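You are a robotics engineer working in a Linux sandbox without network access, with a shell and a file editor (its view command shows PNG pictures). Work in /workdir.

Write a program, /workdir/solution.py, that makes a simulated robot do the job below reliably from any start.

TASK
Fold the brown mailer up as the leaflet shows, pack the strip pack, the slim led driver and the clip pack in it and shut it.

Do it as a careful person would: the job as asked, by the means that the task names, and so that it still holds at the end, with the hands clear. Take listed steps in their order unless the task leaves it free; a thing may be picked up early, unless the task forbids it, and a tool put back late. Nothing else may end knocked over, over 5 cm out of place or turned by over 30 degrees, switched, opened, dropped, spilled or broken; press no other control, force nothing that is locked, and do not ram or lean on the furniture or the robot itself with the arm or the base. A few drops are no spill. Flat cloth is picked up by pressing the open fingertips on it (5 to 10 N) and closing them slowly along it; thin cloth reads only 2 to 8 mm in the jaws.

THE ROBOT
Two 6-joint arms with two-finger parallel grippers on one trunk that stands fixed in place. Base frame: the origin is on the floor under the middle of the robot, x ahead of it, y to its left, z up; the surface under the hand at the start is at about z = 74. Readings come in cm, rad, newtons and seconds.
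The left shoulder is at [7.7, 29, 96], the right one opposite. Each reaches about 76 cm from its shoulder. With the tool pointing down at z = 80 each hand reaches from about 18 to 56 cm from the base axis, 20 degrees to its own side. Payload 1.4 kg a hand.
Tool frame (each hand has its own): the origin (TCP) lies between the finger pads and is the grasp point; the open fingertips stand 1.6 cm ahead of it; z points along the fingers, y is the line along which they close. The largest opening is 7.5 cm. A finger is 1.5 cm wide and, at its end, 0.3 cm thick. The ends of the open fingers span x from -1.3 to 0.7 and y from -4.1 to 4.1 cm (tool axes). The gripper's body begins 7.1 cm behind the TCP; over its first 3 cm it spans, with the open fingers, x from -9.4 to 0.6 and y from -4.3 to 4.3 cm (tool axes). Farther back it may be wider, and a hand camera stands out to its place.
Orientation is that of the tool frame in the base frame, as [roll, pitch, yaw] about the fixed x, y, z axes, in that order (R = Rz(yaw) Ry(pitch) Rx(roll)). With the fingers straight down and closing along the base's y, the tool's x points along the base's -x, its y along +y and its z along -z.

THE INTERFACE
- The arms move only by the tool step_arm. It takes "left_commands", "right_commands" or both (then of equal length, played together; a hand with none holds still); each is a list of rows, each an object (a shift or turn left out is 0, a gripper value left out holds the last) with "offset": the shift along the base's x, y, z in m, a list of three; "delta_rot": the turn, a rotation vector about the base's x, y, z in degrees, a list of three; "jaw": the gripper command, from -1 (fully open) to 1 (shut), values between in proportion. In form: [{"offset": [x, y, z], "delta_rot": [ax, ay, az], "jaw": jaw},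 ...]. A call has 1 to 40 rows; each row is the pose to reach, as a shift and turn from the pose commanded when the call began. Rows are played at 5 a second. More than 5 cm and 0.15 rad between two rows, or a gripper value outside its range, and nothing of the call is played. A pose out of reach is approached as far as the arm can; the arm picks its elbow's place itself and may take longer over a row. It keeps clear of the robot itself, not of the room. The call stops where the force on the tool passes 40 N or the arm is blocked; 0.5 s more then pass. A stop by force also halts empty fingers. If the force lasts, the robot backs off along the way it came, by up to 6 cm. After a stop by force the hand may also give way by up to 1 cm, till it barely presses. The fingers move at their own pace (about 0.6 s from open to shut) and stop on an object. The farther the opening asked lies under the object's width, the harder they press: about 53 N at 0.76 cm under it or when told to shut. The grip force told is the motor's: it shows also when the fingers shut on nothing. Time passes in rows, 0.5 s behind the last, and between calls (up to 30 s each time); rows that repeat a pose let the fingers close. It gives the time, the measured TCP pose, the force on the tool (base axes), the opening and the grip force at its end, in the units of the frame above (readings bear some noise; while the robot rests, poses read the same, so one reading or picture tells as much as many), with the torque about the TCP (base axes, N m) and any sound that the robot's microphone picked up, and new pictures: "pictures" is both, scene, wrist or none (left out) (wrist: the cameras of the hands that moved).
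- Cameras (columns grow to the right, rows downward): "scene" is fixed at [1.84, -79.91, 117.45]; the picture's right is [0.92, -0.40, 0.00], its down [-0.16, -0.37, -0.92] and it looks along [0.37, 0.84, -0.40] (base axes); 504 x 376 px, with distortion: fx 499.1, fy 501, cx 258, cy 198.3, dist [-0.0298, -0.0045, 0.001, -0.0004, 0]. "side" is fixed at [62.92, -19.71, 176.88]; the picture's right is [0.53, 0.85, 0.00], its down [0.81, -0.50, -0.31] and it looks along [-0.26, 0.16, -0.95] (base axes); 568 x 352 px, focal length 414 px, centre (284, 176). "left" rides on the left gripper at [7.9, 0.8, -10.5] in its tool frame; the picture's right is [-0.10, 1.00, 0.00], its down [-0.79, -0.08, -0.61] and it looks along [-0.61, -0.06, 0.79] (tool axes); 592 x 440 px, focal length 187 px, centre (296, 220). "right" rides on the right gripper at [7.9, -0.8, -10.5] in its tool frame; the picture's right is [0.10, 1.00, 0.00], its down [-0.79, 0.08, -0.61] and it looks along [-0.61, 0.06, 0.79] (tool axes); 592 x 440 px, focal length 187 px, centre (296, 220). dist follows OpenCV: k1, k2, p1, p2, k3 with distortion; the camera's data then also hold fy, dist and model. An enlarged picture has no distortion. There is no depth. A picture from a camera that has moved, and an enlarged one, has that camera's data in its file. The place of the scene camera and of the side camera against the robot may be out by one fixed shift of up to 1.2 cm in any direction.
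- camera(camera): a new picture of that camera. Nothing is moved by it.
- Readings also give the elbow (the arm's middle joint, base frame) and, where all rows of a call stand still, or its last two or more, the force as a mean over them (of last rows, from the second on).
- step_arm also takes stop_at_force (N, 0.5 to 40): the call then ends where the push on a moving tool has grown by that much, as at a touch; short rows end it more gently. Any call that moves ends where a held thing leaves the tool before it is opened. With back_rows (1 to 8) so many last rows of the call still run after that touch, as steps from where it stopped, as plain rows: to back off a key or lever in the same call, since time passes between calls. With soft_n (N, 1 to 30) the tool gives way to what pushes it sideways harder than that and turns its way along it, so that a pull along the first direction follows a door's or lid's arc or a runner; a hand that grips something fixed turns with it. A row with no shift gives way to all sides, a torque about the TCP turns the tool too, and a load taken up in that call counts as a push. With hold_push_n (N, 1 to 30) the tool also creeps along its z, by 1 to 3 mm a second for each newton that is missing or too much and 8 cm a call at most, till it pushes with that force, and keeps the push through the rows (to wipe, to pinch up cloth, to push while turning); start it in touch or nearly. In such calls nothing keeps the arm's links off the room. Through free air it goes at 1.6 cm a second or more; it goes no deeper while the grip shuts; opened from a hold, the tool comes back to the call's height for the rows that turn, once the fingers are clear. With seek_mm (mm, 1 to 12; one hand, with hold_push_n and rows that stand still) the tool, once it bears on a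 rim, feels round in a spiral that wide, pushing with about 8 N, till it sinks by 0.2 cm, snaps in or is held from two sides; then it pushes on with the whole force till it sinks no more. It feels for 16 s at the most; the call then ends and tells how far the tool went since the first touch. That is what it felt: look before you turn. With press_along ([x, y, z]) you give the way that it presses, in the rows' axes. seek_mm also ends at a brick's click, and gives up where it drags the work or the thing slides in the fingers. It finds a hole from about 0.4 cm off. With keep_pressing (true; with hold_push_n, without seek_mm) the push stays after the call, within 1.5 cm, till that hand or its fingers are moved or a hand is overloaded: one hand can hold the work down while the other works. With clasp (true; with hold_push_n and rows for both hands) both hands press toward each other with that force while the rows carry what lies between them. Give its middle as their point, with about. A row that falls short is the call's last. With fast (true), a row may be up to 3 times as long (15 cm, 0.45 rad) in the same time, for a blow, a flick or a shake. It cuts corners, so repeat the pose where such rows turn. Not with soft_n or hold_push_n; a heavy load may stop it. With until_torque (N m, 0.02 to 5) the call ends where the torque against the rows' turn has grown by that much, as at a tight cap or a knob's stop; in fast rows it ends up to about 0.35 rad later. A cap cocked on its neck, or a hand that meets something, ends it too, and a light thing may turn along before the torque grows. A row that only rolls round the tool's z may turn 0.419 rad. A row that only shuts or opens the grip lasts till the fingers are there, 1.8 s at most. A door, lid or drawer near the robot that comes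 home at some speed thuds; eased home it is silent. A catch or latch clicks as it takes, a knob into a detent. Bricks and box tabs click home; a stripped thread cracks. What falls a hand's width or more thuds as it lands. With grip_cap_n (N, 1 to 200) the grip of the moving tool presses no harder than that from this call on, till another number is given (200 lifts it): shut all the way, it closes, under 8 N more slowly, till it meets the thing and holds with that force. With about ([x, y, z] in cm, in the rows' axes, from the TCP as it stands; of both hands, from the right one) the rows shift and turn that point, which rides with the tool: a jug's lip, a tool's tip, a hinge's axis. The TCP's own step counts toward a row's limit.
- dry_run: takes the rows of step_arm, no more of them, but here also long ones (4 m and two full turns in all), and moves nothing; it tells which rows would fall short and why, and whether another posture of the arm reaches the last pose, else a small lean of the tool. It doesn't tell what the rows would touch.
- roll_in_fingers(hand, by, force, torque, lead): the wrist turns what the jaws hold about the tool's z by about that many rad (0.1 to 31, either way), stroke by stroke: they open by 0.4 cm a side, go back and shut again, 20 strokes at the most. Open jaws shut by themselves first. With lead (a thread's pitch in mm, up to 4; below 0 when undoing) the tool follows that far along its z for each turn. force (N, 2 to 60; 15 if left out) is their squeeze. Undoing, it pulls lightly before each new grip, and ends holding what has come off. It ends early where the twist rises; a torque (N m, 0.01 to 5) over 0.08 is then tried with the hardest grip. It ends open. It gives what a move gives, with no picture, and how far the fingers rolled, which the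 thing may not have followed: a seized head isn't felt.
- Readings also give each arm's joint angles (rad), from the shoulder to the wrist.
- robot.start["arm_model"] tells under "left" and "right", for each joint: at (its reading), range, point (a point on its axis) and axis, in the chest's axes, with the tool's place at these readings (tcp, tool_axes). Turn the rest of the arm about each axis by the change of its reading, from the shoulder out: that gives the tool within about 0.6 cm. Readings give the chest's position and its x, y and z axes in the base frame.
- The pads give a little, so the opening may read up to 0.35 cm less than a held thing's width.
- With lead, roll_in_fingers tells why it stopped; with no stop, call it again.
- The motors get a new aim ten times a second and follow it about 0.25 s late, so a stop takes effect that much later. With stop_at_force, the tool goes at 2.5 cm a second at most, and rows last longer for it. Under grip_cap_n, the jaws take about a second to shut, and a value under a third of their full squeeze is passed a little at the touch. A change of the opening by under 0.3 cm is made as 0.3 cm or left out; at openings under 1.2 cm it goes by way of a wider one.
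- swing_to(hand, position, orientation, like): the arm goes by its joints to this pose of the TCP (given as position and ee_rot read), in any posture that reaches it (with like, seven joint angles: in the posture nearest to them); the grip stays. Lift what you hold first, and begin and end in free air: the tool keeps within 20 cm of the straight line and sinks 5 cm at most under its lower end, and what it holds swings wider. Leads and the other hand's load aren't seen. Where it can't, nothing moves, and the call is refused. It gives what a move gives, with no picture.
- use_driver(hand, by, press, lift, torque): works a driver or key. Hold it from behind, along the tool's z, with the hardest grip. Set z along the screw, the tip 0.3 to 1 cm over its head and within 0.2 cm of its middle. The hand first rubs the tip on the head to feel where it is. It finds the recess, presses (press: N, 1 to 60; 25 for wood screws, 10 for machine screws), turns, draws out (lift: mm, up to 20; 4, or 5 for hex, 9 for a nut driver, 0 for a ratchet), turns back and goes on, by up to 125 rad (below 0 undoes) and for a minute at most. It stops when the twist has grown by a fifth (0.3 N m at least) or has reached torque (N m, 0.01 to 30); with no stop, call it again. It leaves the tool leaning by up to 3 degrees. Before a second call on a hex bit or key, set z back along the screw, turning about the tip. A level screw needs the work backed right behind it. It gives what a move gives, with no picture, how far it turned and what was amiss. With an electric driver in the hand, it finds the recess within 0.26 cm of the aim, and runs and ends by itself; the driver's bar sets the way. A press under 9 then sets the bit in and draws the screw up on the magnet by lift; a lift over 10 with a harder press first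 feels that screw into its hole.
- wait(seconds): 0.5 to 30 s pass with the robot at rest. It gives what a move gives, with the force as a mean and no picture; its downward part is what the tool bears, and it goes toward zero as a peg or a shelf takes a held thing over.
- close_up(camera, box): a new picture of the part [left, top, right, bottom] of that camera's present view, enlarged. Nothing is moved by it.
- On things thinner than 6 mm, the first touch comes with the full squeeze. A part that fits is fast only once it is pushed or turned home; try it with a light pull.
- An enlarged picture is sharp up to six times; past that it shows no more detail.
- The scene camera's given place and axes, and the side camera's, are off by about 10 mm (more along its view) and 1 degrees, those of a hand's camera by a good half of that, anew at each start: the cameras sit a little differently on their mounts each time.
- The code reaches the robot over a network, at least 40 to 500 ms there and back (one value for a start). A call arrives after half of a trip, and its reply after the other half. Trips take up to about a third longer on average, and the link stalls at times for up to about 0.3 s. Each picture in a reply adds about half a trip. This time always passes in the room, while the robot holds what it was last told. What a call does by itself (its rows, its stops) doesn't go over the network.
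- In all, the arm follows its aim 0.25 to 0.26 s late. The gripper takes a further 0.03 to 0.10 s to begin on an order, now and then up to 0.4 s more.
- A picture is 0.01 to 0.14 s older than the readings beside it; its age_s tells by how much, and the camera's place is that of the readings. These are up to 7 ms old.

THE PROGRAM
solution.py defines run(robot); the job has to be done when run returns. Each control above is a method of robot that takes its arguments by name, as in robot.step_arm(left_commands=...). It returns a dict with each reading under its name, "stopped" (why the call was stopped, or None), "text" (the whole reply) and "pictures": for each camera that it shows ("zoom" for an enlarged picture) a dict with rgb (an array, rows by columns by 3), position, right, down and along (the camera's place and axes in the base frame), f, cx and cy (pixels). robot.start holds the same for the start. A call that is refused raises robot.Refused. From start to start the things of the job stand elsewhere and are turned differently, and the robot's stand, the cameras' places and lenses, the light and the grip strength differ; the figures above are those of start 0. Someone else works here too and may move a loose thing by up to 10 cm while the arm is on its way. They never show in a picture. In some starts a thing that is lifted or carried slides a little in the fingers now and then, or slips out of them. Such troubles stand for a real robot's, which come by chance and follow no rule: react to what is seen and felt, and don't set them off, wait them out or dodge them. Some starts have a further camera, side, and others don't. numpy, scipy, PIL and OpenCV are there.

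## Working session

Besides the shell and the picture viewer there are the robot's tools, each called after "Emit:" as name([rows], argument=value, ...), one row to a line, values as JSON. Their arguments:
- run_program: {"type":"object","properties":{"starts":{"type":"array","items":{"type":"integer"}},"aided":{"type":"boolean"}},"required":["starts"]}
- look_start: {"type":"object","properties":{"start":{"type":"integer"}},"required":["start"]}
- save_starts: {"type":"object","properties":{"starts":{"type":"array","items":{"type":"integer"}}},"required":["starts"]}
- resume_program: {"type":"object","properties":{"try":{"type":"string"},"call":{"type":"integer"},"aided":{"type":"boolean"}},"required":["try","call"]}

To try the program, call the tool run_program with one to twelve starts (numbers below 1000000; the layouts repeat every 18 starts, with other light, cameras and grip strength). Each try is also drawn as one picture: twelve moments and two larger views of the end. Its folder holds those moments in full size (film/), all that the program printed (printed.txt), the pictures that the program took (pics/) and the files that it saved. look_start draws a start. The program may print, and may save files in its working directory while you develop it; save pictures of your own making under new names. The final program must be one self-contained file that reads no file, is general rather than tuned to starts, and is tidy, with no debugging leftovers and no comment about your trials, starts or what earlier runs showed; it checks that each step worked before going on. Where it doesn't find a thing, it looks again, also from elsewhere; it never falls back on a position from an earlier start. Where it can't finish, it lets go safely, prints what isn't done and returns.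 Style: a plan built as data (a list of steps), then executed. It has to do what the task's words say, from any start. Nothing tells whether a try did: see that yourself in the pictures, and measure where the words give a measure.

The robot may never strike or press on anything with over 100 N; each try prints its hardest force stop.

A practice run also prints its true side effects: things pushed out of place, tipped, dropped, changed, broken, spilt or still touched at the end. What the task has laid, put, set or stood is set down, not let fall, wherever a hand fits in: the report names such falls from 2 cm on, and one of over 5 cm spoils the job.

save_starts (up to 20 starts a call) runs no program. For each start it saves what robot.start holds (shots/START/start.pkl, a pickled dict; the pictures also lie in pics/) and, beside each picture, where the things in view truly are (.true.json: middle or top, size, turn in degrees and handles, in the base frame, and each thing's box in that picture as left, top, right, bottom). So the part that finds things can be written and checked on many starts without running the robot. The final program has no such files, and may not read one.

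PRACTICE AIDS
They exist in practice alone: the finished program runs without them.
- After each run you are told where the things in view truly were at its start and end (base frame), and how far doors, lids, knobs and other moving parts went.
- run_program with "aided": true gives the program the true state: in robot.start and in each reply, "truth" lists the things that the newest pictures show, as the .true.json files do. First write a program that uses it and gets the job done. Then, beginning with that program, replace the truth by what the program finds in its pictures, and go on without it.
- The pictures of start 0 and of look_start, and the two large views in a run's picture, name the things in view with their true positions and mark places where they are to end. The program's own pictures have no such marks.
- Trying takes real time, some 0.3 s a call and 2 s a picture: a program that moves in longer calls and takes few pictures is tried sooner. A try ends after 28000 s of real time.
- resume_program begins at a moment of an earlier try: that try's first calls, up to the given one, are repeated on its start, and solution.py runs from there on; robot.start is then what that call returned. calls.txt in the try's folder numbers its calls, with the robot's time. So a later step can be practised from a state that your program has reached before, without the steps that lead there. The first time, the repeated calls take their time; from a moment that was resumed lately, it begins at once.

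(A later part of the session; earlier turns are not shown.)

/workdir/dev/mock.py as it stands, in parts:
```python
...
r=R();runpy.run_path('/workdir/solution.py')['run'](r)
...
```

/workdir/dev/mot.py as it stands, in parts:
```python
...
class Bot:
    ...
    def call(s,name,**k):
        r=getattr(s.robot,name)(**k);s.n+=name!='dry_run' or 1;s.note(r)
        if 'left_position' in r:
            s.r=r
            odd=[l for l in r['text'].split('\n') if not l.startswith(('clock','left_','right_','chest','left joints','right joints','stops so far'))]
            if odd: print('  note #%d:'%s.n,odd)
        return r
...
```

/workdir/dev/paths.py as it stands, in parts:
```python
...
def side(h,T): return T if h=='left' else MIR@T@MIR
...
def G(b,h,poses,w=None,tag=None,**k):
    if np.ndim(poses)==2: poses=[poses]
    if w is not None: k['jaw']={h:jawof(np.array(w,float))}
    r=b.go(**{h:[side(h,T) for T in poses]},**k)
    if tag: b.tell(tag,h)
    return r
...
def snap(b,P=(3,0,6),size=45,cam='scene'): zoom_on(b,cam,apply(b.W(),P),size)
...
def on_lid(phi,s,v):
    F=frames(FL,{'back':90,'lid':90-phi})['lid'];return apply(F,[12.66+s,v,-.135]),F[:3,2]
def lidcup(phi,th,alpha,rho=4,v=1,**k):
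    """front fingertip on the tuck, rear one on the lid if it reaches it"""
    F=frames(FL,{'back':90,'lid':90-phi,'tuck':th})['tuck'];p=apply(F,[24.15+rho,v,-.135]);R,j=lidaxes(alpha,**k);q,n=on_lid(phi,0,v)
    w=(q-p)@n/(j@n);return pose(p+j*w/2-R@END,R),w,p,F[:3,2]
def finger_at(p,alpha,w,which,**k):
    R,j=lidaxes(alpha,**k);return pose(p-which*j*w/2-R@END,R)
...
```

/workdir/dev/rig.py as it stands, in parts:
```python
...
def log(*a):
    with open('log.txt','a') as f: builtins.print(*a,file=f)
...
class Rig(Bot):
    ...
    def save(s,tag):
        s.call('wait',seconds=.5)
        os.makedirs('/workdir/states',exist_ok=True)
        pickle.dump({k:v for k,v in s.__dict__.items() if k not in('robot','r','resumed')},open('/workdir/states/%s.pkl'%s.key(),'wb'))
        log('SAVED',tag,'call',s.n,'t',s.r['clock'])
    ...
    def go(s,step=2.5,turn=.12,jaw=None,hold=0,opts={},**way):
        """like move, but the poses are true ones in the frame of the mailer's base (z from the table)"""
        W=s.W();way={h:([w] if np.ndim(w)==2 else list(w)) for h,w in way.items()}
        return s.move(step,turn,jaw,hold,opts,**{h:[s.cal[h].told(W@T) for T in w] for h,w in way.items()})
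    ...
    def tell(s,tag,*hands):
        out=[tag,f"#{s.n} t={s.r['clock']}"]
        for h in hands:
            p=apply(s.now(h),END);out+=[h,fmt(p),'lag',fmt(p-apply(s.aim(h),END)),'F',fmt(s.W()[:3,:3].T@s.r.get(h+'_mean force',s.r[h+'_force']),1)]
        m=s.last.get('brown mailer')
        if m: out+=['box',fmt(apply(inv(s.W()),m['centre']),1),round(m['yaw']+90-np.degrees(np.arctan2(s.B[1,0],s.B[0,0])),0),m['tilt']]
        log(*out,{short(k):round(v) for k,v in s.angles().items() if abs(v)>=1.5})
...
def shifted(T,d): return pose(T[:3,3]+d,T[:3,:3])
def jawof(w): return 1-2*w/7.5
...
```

View /workdir/runs/067_start2/film.png

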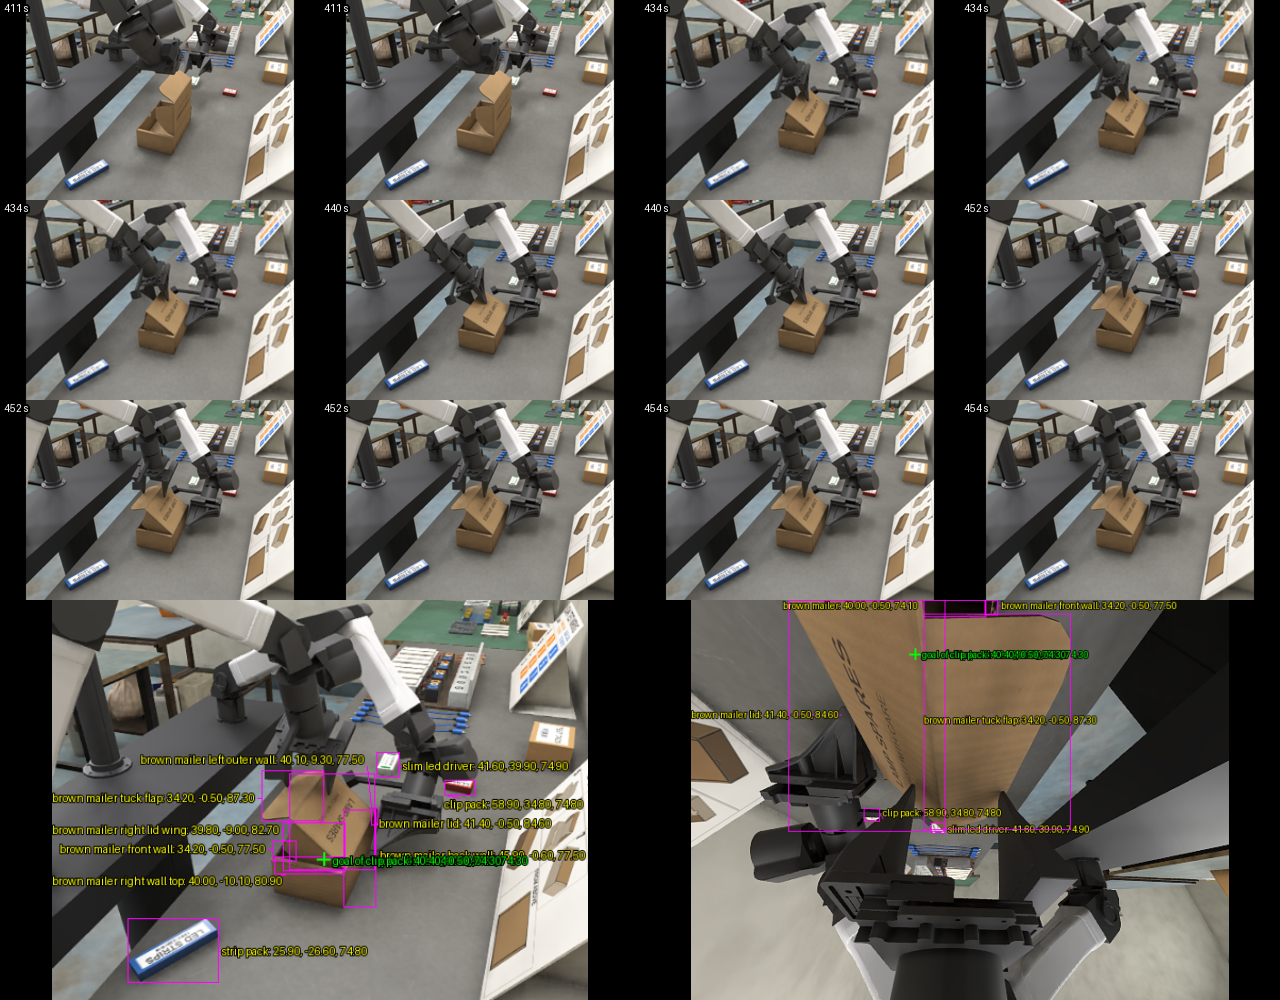

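```bash
cd /workdir && grep -n "def " dev/paths.py | awk -F'def ' '{printf "%s; ", $2}' | cut -c1-6000; echo; sed -n '/^def on_lid/,$p' dev/paths.py | head -80; ls runs/067_start2/ runs/067_start2/pics
```

```text
panel(name,**ang): return frames(FL,{k.replace('_',' '):v for k,v in ang.items()})[name]; side(h,T): return T if h=='left' else MIR@T@MIR; ear(th,ep): return frames(FL,{'back':th,'left back ear':ep})['left back ear']; thin(th,ep,d=2.6,u=9.3,g=0,back=0):; wedge(p,tilt,w,yaw=0):; on_ear(th,ep,r,d,off): return apply(ear(th,ep),[5.9+r,9.49+d,-off]); pinch(th,ep,g=40,r=4.8,d=1.8,back=0):; holder(u,v,z,az=-50,tilt=18,x=90): return tool([u,v,z],lean(az,tilt),hz(x)); other(h): return 'right' if h=='left' else 'left'; press(b,h,u,v,depth=.8,**k):; G(b,h,poses,w=None,tag=None,**k):; rel(b,x,y,az): return inv(b.W())@pose([x,y,74],rot([0,0,np.radians(az)])); snap(b,P=(3,0,6),size=45,cam='scene'): zoom_on(b,cam,apply(b.W(),P),size); guarded(f):; run(robot):; bear(b,h,H,N=26):; load(b,h,T,F,at=END):; bear(b,h,H,F=(0,0,-27)):; pry(b,h,P,az,R,top,x=180,N=9,w=2.,tilt=50,k=.07):; at(th,N,r=R,lift=1):; pad(az,tilt,lat=0,flip=1):; at_pad(p,az,tilt,w,lat=0,flip=1):; catch(b,h,P,az,R,lat=0,flip=1,w=2.,N=6,tilt=10):; fear(th,ep): return frames(FL,{'front':th,'left front ear':ep})['left front ear']; pinchF(th,ep,g=42,r=4.2,d=2.2,back=0,off=0):; lift_ear(b,h,u,top,g,w=4.,N=6):; L(th,r=5.3,N=N):; grip(wall,th,ep,g,r,d,cam,back=0,off=0):; earframe(wall,th,ep): return frames(FL,{wall:th,'left %s ear'%wall:ep})['left %s ear'%wall]; sweep(wall,th,ep,az,tilt,x,rho=4.5,r=1.4,off=.35):; swept(wall,th,ep,off=.35,rho=4.5):; clamp(back=0,v=6,r=4.2,g=33,th=90):; fold_ear(b,h,wall,th,ep0,top=165):; L(ep):; carry(b,o,x,y,az,F=8):; across(alpha,beta=26):; roller(o,phi,alpha,w,rho=4,u=-1.5):; cup(phi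,rho=4):; behind(th,back=0,r=11):; raise_side(b,h):; L(oo,phi,al,w,F):; cup_side(b,h):; L(oo,phi,al,w,F):; roll(b,h,part):; lidback(th,back=0,r=16.5,v=6.5):; GG(b,f,args,w=None,tag=None,**k):; tilted(tau): return hinge([5.9,0,.135],[0,np.radians(tau),0]); airclamp(tau,mis,back=0):; need(b,h,lo=.12,hi=1.):; scoop(th,u,z,w):; touch_down(b,h,T,F=7,most=3):; settle(b,h,T,n=1,dz=0):; carry(b,o,x,y,az):; raise_side(b,h):; L(oo,phi,al,w,F):; repush(b,h,th0):; Sq(alpha,w,z,u=-1.5,beta=26):; behind2(th,back=0,r=5.3,v=7.3):; ears2(back=0,u=1.,z=1.2,beta=35):; repush(b,h,th0,top=87):; both_ears(b,h):; let_go(b,h,w=3,d=7):; raise_side(b,h):; L(oo,phi,al,w,F):; behind(th,back=0):; repush(b,h,th0,top=87):; astride(z,u=-1): return tool([u,9.5,z],lean(0,26),hz(180)); lock_side(b,h):; wingroll(th,gap=.5,s=6.3,rho=4.5,tilt=52,back=89):; fold_wing(b,h):; L(th,gap):; take(b,h,T,w=4,d=7):; tuckgrip(th,g=45,cam=1,v=5.5,d=3.6,back=0,lid=0):; pinchlid(s=8,v=6.7,back=89): return tool(apply(frames(FL,{'back':back})['lid'],[12.66+s,v,0]),lean(-90,52),UP); fold_wing(b,h):; L(th,gap):; off_wing(b,h):; on_tuck(phi,th,rho,v,off=.135): ; tucksweep(th,x=90,v=1,rho=4.6):; tucksweep(th,v=3,rho=4.6):; fold_tuck(b,h,top=115):; L(th):; lidaxes(alpha,beta=22,cam=1):; on_lid(phi,s,v):; lidcup(phi,th,alpha,rho=4,v=1,**k):; finger_at(p,alpha,w,which,**k):; backstop(d=0,back=0): return tool([6.04+d,1.5,4.],lean(-90,62),hz(180),[.65,0,1.6])@pose([0,0,-back]); servo(b,targets,bias,tag,n=1,gain=1,**k):; 

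def on_lid(phi,s,v):
    F=frames(FL,{'back':90,'lid':90-phi})['lid'];return apply(F,[12.66+s,v,-.135]),F[:3,2]
def lidcup(phi,th,alpha,rho=4,v=1,**k):
    """front fingertip on the tuck, rear one on the lid if it reaches it"""
    F=frames(FL,{'back':90,'lid':90-phi,'tuck':th})['tuck'];p=apply(F,[24.15+rho,v,-.135]);R,j=lidaxes(alpha,**k);q,n=on_lid(phi,0,v)
    w=(q-p)@n/(j@n);return pose(p+j*w/2-R@END,R),w,p,F[:3,2]
def finger_at(p,alpha,w,which,**k):
    R,j=lidaxes(alpha,**k);return pose(p-which*j*w/2-R@END,R)
def backstop(d=0,back=0): return tool([6.04+d,1.5,4.],lean(-90,62),hz(180),[.65,0,1.6])@pose([0,0,-back])
def servo(b,targets,bias,tag,n=1,gain=1,**k):
    """targets: hand -> pose (true frame); bias: hand -> shift of the aim, updated"""
    for i in range(n):
        for h,T in targets.items(): bias[h]=bias[h]+gain*(apply(T,END)-apply(b.now(h),END))
        b.go(**{h:shifted(T,bias[h]) for h,T in targets.items()},step=.6,hold=1,**k)
    log(tag,*[(h,fmt(apply(b.now(h),END)-apply(T,END)),fmt(bias[h])) for h,T in targets.items()]);b.tell('  ',*targets)
runs/067_start2/:
calls.txt
film
film.png
log.txt
pics
printed.txt
solution.py
trace.pkl

runs/067_start2/pics:
251_scene.json
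251_scene.png
252_zoom.json
252_zoom.png
260_scene.json
260_scene.png
261_zoom.json
261_zoom.png
```

```bash
cd /workdir && sed -n '/^def lidaxes/,/^def on_lid/p' dev/paths.py; ./P zoom 2 1; cat dev/rig.py
```

```text
def lidaxes(alpha,beta=22,cam=1):
    a,c=np.radians([alpha,beta]);d=np.array([np.sin(a),0,-np.cos(a)]);V=np.array([0,1.,0])
    return frame(np.cos(c)*d-np.sin(c)*V,cam*(np.cos(c)*V+np.sin(c)*d)),np.array([np.cos(a),0,np.sin(a)])
def on_lid(phi,s,v):
['252_zoom.png', '261_zoom.png']
"""development rig: calibrated motion in the true frame, logging to a file, saved states"""
import os,pickle,numpy as np
from mot import *
from calib import *
import builtins
def log(*a):
    with open('log.txt','a') as f: builtins.print(*a,file=f)
import mot; mot.print=log
END=np.array([0.08,0,1.6])   # middle of the shut fingers' end
def tool(p,z,x,at=END):
    R=frame(z,x);return pose(np.asarray(p,float)-R@np.asarray(at,float),R)
def lean(az,tilt):
    """pointing direction: tilt degrees from straight down, toward azimuth az"""
    a,t=np.radians([az,tilt]);return np.array([np.sin(t)*np.cos(a),np.sin(t)*np.sin(a),-np.cos(t)])
def hz(az): return np.array([np.cos(np.radians(az)),np.sin(np.radians(az)),0])
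class Rig(Bot):
    def __init__(s,robot):
        super().__init__(robot)
        s.resumed=s.r['clock']>0
        num=lambda k:np.array([float(a) for a in k.split('_')])
        if s.resumed:
            key='/workdir/states/'+min(os.listdir('/workdir/states'),key=lambda f:np.abs(num(f[:-4])-num(s.key())).sum())
            log('state off by',fmt(num(os.path.basename(key)[:-4])-num(s.key())))
            s.__dict__.update(pickle.load(open(key,'rb')));log('resumed',key)
    def key(s): return '_'.join(str(v) for v in [s.r['clock'],*s.r['left_position'],*s.r['right_position']])
    def save(s,tag):
        s.call('wait',seconds=.5)
        os.makedirs('/workdir/states',exist_ok=True)
        pickle.dump({k:v for k,v in s.__dict__.items() if k not in('robot','r','resumed')},open('/workdir/states/%s.pkl'%s.key(),'wb'))
        log('SAVED',tag,'call',s.n,'t',s.r['clock'])
    def calibrate(s):
        s.B=base_from(s.truth);c=s.B[:3,3];s.start=None
        s.cal={h:ArmCal(h,inv(s.at(h))@View(s.r['pictures'][h]).T) for h in SIDE};views=[];tips=[]
        poses=[(0,14,14,0,10,0),(6,12,7,-50,35,60),(-2,17,5,-80,40,-50),(8,10,12,-20,25,-60),(2,13,6,-10,5,60),(10,17,9,-60,45,10),(0,10,4,-40,20,-10)]
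        s.move(**{h:pose([c[0],SIDE[h]*16,92],DOWN) for h in SIDE})
        for k,(u,v,z,az,tilt,roll) in enumerate(poses):
            way={h:pose([c[0]+u,c[1]*.5+g*v,74+z+2],rot(np.cross([0,0,-1],hz(g*az))*np.radians(tilt))@rot([0,0,g*np.radians(roll)])@DOWN) for h,g in SIDE.items()}
            r=s.move(**way,hold=2,step=4,turn=.145,opts={'pictures':'wrist'})
            for h in SIDE:
                v=View(r['pictures'][h]);cal=s.cal[h];q=ik(h,v.T@inv(cal.X0))
                C,n,med,H,_=fit_flat(v,s.B,cal.true_q(q)@cal.X,reach=(40,30,20,12,8,6,4,3,3))
                if n>120 and med<.35: views.append((h,q,inv(s.B)@C,weight(H)))
                t=find_tips(v,v.T@inv(cal.X),r[h+'_width']) if k>2 else None
                if t is not None: tips.append((h,r[h+'_width'],(t-v.c)/v.f))
                log('cal',h,n,round(med,2),None if t is None else fmt(t,1))
            res,_=solve(s.cal,views,tips,s.B,True)
        log('residuals',fmt(np.linalg.norm(res,axis=1),1))
        for h in SIDE: log(h,fmt(s.cal[h].x[:3]),fmt(np.degrees(s.cal[h].x[3:12])),fmt(s.cal[h].x[12:15]))
    def go(s,step=2.5,turn=.12,jaw=None,hold=0,opts={},**way):
        """like move, but the poses are true ones in the frame of the mailer's base (z from the table)"""
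        W=s.W();way={h:([w] if np.ndim(w)==2 else list(w)) for h,w in way.items()}
        return s.move(step,turn,jaw,hold,opts,**{h:[s.cal[h].told(W@T) for T in w] for h,w in way.items()})
    def W(s): return s.B@pose([0,0,-TH/2])
    def now(s,h): return inv(s.W())@s.cal[h].true(s.at(h))
    def aim(s,h): return inv(s.W())@s.cal[h].true(s.cmd[h])
    def tell(s,tag,*hands):
        out=[tag,f"#{s.n} t={s.r['clock']}"]
        for h in hands:
            p=apply(s.now(h),END);out+=[h,fmt(p),'lag',fmt(p-apply(s.aim(h),END)),'F',fmt(s.W()[:3,:3].T@s.r.get(h+'_mean force',s.r[h+'_force']),1)]
        m=s.last.get('brown mailer')
        if m: out+=['box',fmt(apply(inv(s.W()),m['centre']),1),round(m['yaw']+90-np.degrees(np.arctan2(s.B[1,0],s.B[0,0])),0),m['tilt']]
        log(*out,{short(k):round(v) for k,v in s.angles().items() if abs(v)>=1.5})
def short(n): return n.replace('left ','L').replace('right ','R').replace(' wall','').replace('front ear','fe').replace('back ear','be').replace('wall top','top').replace('lid wing','wing').replace(' flap','')
def shifted(T,d): return pose(T[:3,3]+d,T[:3,:3])
def jawof(w): return 1-2*w/7.5
def lower(p,z,x,w):
    """pose that puts the leading edge of the lower finger at p"""
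    s=-np.sign(frame(z,x)[2,1]);return tool(p,z,x,at=[.08,s*w/2,1.6])
def turned(T,p,axis,deg): return hinge(p,np.array(axis,float)*np.radians(deg))@T
UP=np.array([0,0,1.])
def pry(b,h,P,az,R,tilt,N,top,x=180,w=2.,name=None,verbose=False):
    """friction lift; P: point of the hinge, az: outward direction, R: reach of the panel"""
    e=hz(az);z=lean(az+180,tilt);t=np.cross(np.cross(z,UP),z);t=unit(t)
    F=lambda p:lower(p,z,hz(x),w);P=np.array([*P,.135])
    def at(th,N):
        d=e*np.cos(np.radians(th))+UP*np.sin(np.radians(th));f=-N*d
        return P+R*d+z*(f@z)/18+t*(f@t)/3.5
    b.go(**{h:[F(P+(R+2)*e+5*UP)]},jaw={h:jawof(w)},step=4)
    b.go(**{h:[F(P+(R+.8)*e+.7*UP),F(P+(R+.8)*e-.2*UP)]},step=1.5)
    b.go(**{h:[F(P+(R-.3)*e-.15*UP),F(at(-6,N))]},step=.3);b.tell('push',h)
    if verbose:
        for th in range(0,top+1,5): b.go(**{h:F(at(th,N))},step=.3);b.tell('  %d'%th,h)
    else: b.go(**{h:[F(at(th,N)) for th in range(0,top+1,5)]},step=.3);b.tell('top',h)
    b.go(**{h:[F(at(top,0)),F(at(top-8,0)+1.5*e)]},step=.5);b.tell('off')
def locate(b):
    """base pose from the truth"""
    T=b.last;ref={'front wall':(-5.9,0),'back wall':(5.9,0),'left outer wall':(0,9.84),'right outer wall':(0,-9.84)}
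    m=T.get('brown mailer')
    if m is None: log('no truth');return
    A=[(0,0)];Q=[m['centre'][:2]]
    for k,p in ref.items():
        if 'brown mailer '+k in T: A.append(p);Q.append(T['brown mailer '+k]['pivot'][:2])
    A=np.array(A)@[1,1j];Q=np.array(Q)@[1,1j];z=np.sum((Q-Q.mean())*np.conj(A-A.mean()))+20*np.exp(1j*np.radians(m['yaw']+90))
    a=np.angle(z);c=Q.mean()-A.mean()*np.exp(1j*a);b.B=pose([c.real,c.imag,74+TH/2],rot([0,0,a]));log('box at',fmt(b.B[:2,3]),round(np.degrees(a),1))
def drag(b,x,y,az,pts,depth=.35):
    goal=inv(b.W())@pose([x,y,74],rot([0,0,np.radians(az)]));Wi=inv(b.W())[:3,:3]
    R=lambda h,p:tool(p,Wi@lean(90*-SIDE[h],5),Wi@hz(180))
    b.go(**{h:R(h,[*p,4]) for h,p in pts.items()},jaw={'left':1,'right':1},step=4)
    b.go(**{h:R(h,[*p,TH-depth]) for h,p in pts.items()},step=1,hold=1);b.tell('press','left','right')
    way={h:[apply(blend(np.eye(4),goal,t),[*p,TH-depth]) for t in (.25,.5,.75,1)] for h,p in pts.items()}
    b.go(**{h:[R(h,p) for p in w] for h,w in way.items()},step=1,hold=1);b.tell('dragged','left','right')
    lag={h:(way[h][-1]-apply(b.now(h),END))*[1,1,0] for h in pts}
    b.go(**{h:R(h,w[-1]+lag[h]) for h,w in way.items()},step=.5,hold=1);b.tell('made up','left','right')
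    at={h:apply(b.now(h),END) for h in pts}
    b.go(**{h:[R(h,[*p[:2],TH-depth]),R(h,[*p[:2],1]),R(h,[*p[:2],6])] for h,p in at.items()},step=1.5);locate(b)
def hold(b,h,u,v,az=None,tilt=8,depth=1.4,x=180):
    az=-80*SIDE[h] if az is None else az
    H=lambda z:tool([u,v,z],lean(az,tilt),hz(x))
    b.go(**{h:[H(8),H(1)]},jaw={h:1},step=3);b.go(**{h:H(-depth)},step=1);b.tell('hold',h)
def rise(b,h,d=8):
    T=b.now(h);b.go(**{h:[shifted(T,[0,0,.5]),shifted(T,[0,0,d])]},step=3)
def pry(b,h,P,az,R,top,x=180,N=9,w=2.,tilt=50):
    """friction lift; P: point of the hinge, az: outward direction, R: reach of the panel"""
    e=hz(az);P=np.array([*P,.135])
    def at(th,N,r=R):
        z=lean(az+180,tilt-max(0,th-20));t=unit(np.cross(np.cross(z,UP),z))
        d=e*np.cos(np.radians(th))+UP*np.sin(np.radians(th));f=-N*d
        return lower(P+r*d+z*(f@z)/15+t*(f@t)/3.5,z,hz(x),w)
    F=lambda p:lower(p,lean(az+180,tilt),hz(x),w)
    b.go(**{h:[F(P+(R+2)*e+5*UP)]},jaw={h:jawof(w)},step=4)
    b.go(**{h:[F(P+(R+.8)*e+.7*UP),F(P+(R+.8)*e-.2*UP)]},step=1.5)
    b.go(**{h:[F(P+(R-.3)*e-.15*UP),at(-6,N)]},step=.3);b.tell('push',h)
    b.go(**{h:[at(th,N) for th in range(0,top+1,5)]},step=.4);b.tell('top',h)
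    b.go(**{h:[at(top-15,0),at(top-20,0,R+1.5)]},step=.5);b.tell('off')
def arc(P,az,th,r,off=0):
    """point on a panel hinged at P that lay toward az; off is toward its outer face"""
    e=hz(az);a=np.radians(th);return np.array([*P,.135])+r*(e*np.cos(a)+UP*np.sin(a))+off*(e*np.sin(a)-UP*np.cos(a))
```

View /workdir/tmp/a.png

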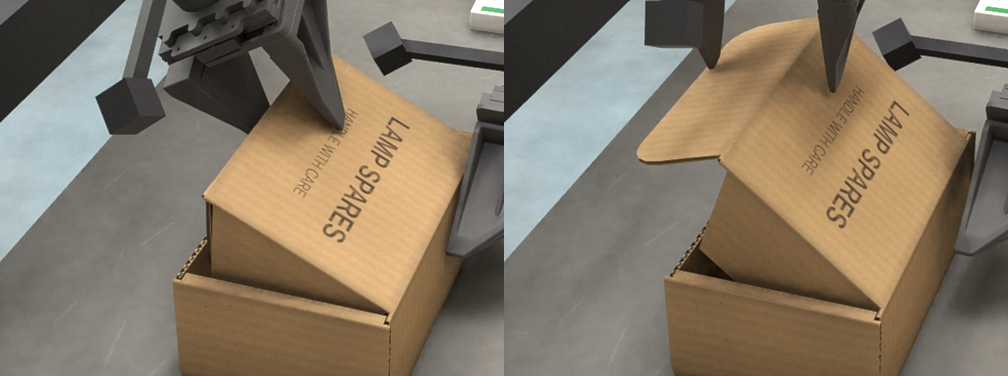

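```bash
cd /workdir
cat > solution.py <<'E'
import sys;sys.path.insert(0,'/workdir/dev')
from paths import *
@guarded
def run(b):
    h='right';o='left';V=-3;say=lambda:log('   ',b.r[h+'_width'],b.r[h+'_grasp_force'])
    bias=np.array([.1,-.3,-.1])
    def C(phi,th,al,extra=0):
        be=np.interp(phi,[50,90],[22,45]);T,w,p,n=lidcup(phi,th,al,v=V,beta=be);w+=extra;return finger_at(p,al,w,-1,beta=be),w
    for a in[(30,115,27,0),(24,114,30,0)]:
        T,w=C(*a);b.go(**{h:shifted(side(h,T),bias+[.2,0,0])},jaw={h:jawof(w)},step=.6,hold=1);b.tell(str(a),h,o);say()
    s=7.5
    for phi,al,w in[(20,22,5.),(14,8,6.2),(7,0,7.4)]:
        b.go(**{h:shifted(side(h,finger_at(on_lid(phi,s,V)[0],al,w,1)),[-.3,-.3,-.2])},jaw={h:jawof(w)},step=.6,hold=1);b.tell(str(phi),h,o);say()
    snap(b,(-4,0,7),30);b.save('entered')
    for phi in(0,-4): G(b,h,finger_at(on_lid(phi,s,V)[0],0,7.4,1),7.4,'phi %d'%phi,step=.6,hold=1)
    b.call('wait',seconds=3);b.tell('waited',h)
    G(b,h,finger_at(on_lid(0,s,V)[0]+[0,0,6],0,7.4,1),7.4,'up',step=1,hold=1);snap(b,(-4,0,7),30);b.save('shut')
    b.call('wait',seconds=20);b.tell('waited',h)
E
python3 dev/mock.py 437.6 | tail -3
```

```text
mock time 34 []
```

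Emit:
resume_program(try="067_start2", call=198, aided=true)

```text
start 2: the program ran to its end; ended at 478 s after 16 calls; force stops 0; side effects: none; picture: runs/068_start2/film.png
truly, at the start (base frame, cm): brown mailer middle [36.3, 6.1, 74.1], turned -97.0 degrees; strip pack middle [26.1, -25.4, 74.8], turned -113.0 degrees; brown mailer inside top [36.7, 6.0, 74.3], turned -97.0 degrees; slim led driver middle [41.6, 39.9, 74.9], turned -89.0 degrees; clip pack middle [58.9, 34.8, 74.8], turned 174.0 degrees; brown mailer right front ear middle [25.9, -4.9, 74.1], turned to -0.0 degrees (shut 90.0, open 0.0); blue plug middle [26.3, 65.8, 74.7], turned -90.0 degrees; brown mailer right outer wall middle [34.8, -7.0, 74.1], turned to -0.0 degrees (shut 90.0, open 0.0); brown mailer right wall top middle [34.4, -10.7, 74.1], turned to 0.0 degrees (shut 90.0, open 0.0); brown mailer right inner wall middle [33.9, -14.3, 74.1], turned to 0.0 degrees (shut 90.0, open 0.0); brown mailer front wall middle [27.2, 7.1, 74.1], turned to 0.0 degrees (shut 90.0, open 0.0); blue test lead middle [40.7, 65.7, 74.3]; brown mailer right back ear middle [44.0, -7.0, 74.1], turned to 0.0 degrees (shut 90.0, open 0.0); brown mailer back wall middle [45.5, 5.0, 74.1], turned to -0.0 degrees (shut 90.0, open 0.0); brown mailer left front ear middle [28.7, 19.2, 74.1], turned to -0.0 degrees (shut 90.0, open 0.0); brown mailer right lid wing middle [53.3, -7.2, 74.1], turned to 0.0 degrees (shut 90.0, open 0.0)
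truly, at the end (base frame, cm): brown mailer middle [40.3, -0.6, 74.1], turned -91.0 degrees; strip pack middle [25.9, -26.6, 74.8], turned -119.0 degrees; brown mailer inside top [40.7, -0.6, 74.3], turned -91.0 degrees; slim led driver middle [41.6, 39.9, 74.9], turned -89.0 degrees; clip pack middle [58.9, 34.8, 74.8], turned 174.0 degrees; brown mailer back wall middle [46.2, -0.6, 77.5], turned to 91.1 degrees (shut 90.0, open 0.0); brown mailer lid middle [40.4, -0.6, 80.9], turned to 88.6 degrees (shut 90.0, open 0.0); brown mailer left lid wing middle [40.4, 7.6, 78.4], turned to 103.1 degrees (shut 90.0, open 0.0); brown mailer left inner wall middle [40.4, 8.6, 77.5], turned to 86.5 degrees (shut 90.0, open 0.0); brown mailer left wall top middle [40.5, 9.0, 80.8], turned to 92.8 degrees (shut 90.0, open 0.0); brown mailer left outer wall middle [40.5, 9.3, 77.5], turned to 89.6 degrees (shut 90.0, open 0.0); brown mailer tuck flap middle [34.7, -0.5, 77.9], turned to 91.0 degrees (shut 90.0, open 0.0); brown mailer front wall middle [34.4, -0.5, 77.5], turned to 89.2 degrees (shut 90.0, open 0.0); brown mailer right lid wing middle [40.2, -9.0, 78.4], turned to 95.2 degrees (shut 90.0, open 0.0); brown mailer right inner wall middle [40.2, -9.7, 77.6], turned to 91.8 degrees (shut 90.0, open 0.0); brown mailer right wall top middle [40.2, -10.1, 80.9], turned to 87.6 degrees (shut 90.0, open 0.0)
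truly, parts that move: brown mailer right front ear turns from 90 (shut) to 0 (open) degrees: -0 at the start, -0 to 89.5 on the way, 89.5 at the end; brown mailer right outer wall turns from 90 (shut) to 0 (open) degrees: -0 at the start, -0 to -0 on the way, -0 at the end; brown mailer right wall top turns from 90 (shut) to 0 (open) degrees: 0 at the start, 0 to 87.7 on the way, 87.6 at the end; brown mailer right inner wall turns from 90 (shut) to 0 (open) degrees: 0 at the start, 0 to 91.8 on the way, 91.8 at the end; brown mailer front wall turns from 90 (shut) to 0 (open) degrees: 0 at the start, 0 to 89.5 on the way, 89.2 at the end; brown mailer right back ear turns from 90 (shut) to 0 (open) degrees: 0 at the start, 0 to 0 on the way, 0 at the end; brown mailer back wall turns from 90 (shut) to 0 (open) degrees: -0 at the start, -0 to 91.1 on the way, 91.1 at the end; brown mailer left front ear turns from 90 (shut) to 0 (open) degrees: -0 at the start, -0 to -0 on the way, -0 at the end
```

```bash
cd /workdir && ./L 260 | sed "s/'[LR]\(top\|inner\|outer\|fe\|be\)': [0-9]*,* *//g"; ./P zoom 2 1
```

```text
/workdir/runs/068_start2/
state off by [0.0, 0.0, -0.01, 0.0, -0.01, 0.02, 0.02]
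resumed /workdir/states/437.6_47.23_1.67_79.35_37.36_2.76_87.07.pkl
(30, 115, 27, 0) #199 t=438.9 right [-2.47, 3.02, 9.78] lag [-0.27, 0.32, 0.18] F [-1.0, 2.3, 3.0] left [6.64, 1.49, 4.04] lag [0.32, 0.13, 0.2] F [2.4, 0.0, 0.5] box [0.1, 0.3, 0.1] 2.0 0 {'back': 91, 'tuck': 114, 'lid': 58, 'Lwing': 103, 'front': 90, 'Ltop':
    4.43 2.7
(24, 114, 30, 0) #200 t=440.2 right [-2.65, 2.99, 8.9] lag [-0.28, 0.29, 0.24] F [-2.2, -0.1, 4.5] left [6.65, 1.49, 4.03] lag [0.33, 0.13, 0.19] F [2.9, -1.3, 0.6] box [0.1, 0.3, 0.1] 2.0 0 {'back': 91, 'tuck': 113, 'lid': 63, 'Lwing': 103, 'front': 90, 'Ltop
    4.77 2.1
20 #201 t=442.1 right [-3.19, 3.12, 8.94] lag [0.53, 0.42, 0.49] F [-1.9, -2.5, 2.3] left [6.58, 1.53, 3.95] lag [0.26, 0.17, 0.11] F [3.9, -1.4, 0.2] box [-0.0, 0.4, 0.1] 2.0 0 {'back': 91, 'tuck': 105, 'lid': 64, 'Lwing': 103, 'front': 89, 'Linne
    4.99 0.1
14 #202 t=443.6 right [-3.39, 3.34, 9.02] lag [1.32, 0.64, 0.81] F [1.2, 1.6, 6.4] left [6.54, 1.53, 3.93] lag [0.22, 0.18, 0.09] F [2.4, -1.0, -0.8] box [-0.0, 0.3, 0.1] 2.0 0 {'back': 91, 'tuck': 104, 'lid': 63, 'Lwing': 103, 'front': 89, 'Linner
    6.23 0.9
7 #203 t=444.9 right [-4.59, 3.2, 8.2] lag [0.94, 0.5, 0.46] F [-1.4, -3.1, 2.7] left [6.46, 1.56, 3.93] lag [0.15, 0.21, 0.09] F [1.5, 0.3, 0.1] box [-0.4, 0.4, 0.1] 2.0 0 {'back': 91, 'tuck': 101, 'lid': 75, 'front': 89, 'Lwing': 103, 
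    7.44 0.2
SAVED entered call 206 t 446.9
phi 0 #207 t=448.2 right [-4.77, 3.21, 7.33] lag [0.53, 0.21, 0.3] F [-1.2, -2.1, 2.9] box [-0.4, 0.4, 0.1] 2.0 0 {'back': 91, 'tuck': 95, 'lid': 84, 'front': 89, 'Lwing': 103, 'Rwing': 95, }
phi -4 #208 t=449.3 right [-4.82, 3.23, 6.84] lag [0.48, 0.23, 0.33] F [-0.3, -0.9, 2.9] box [-0.4, 0.4, 0.1] 2.0 0 {'back': 91, 'lid': 88, 'tuck': 91, 'front': 89, 'Lwing': 103, 'Rwing': 95, }
waited #209 t=453.1 right [-4.82, 3.23, 6.83] lag [0.48, 0.23, 0.32] F [0.2, -0.4, 3.8] box [-0.4, 0.4, 0.1] 2.0 0 {'back': 91, 'lid': 89, 'tuck': 91, 'front': 89, 'Lwing': 103, 'Rwing': 95, }
up #210 t=455.4 right [-5.19, 2.89, 12.81] lag [0.11, -0.11, -0.22] F [-0.4, 0.5, -2.3] box [-0.5, 0.3, 0.1] 2.0 0 {'back': 91, 'lid': 89, 'Lwing': 103, 'tuck': 91, 'front': 89, 'Rwing': 95, }
SAVED shut call 213 t 457.3
waited #214 t=478.0 right [-5.21, 2.93, 12.91] lag [0.09, -0.07, -0.12] F [1.1, 1.1, -0.7] box [-0.5, 0.3, 0.1] 2.0 0 {'back': 91, 'lid': 89, 'Lwing': 103, 'tuck': 91, 'front': 89, 'Rwing': 95, }
['256_zoom.png', '263_zoom.png']
```

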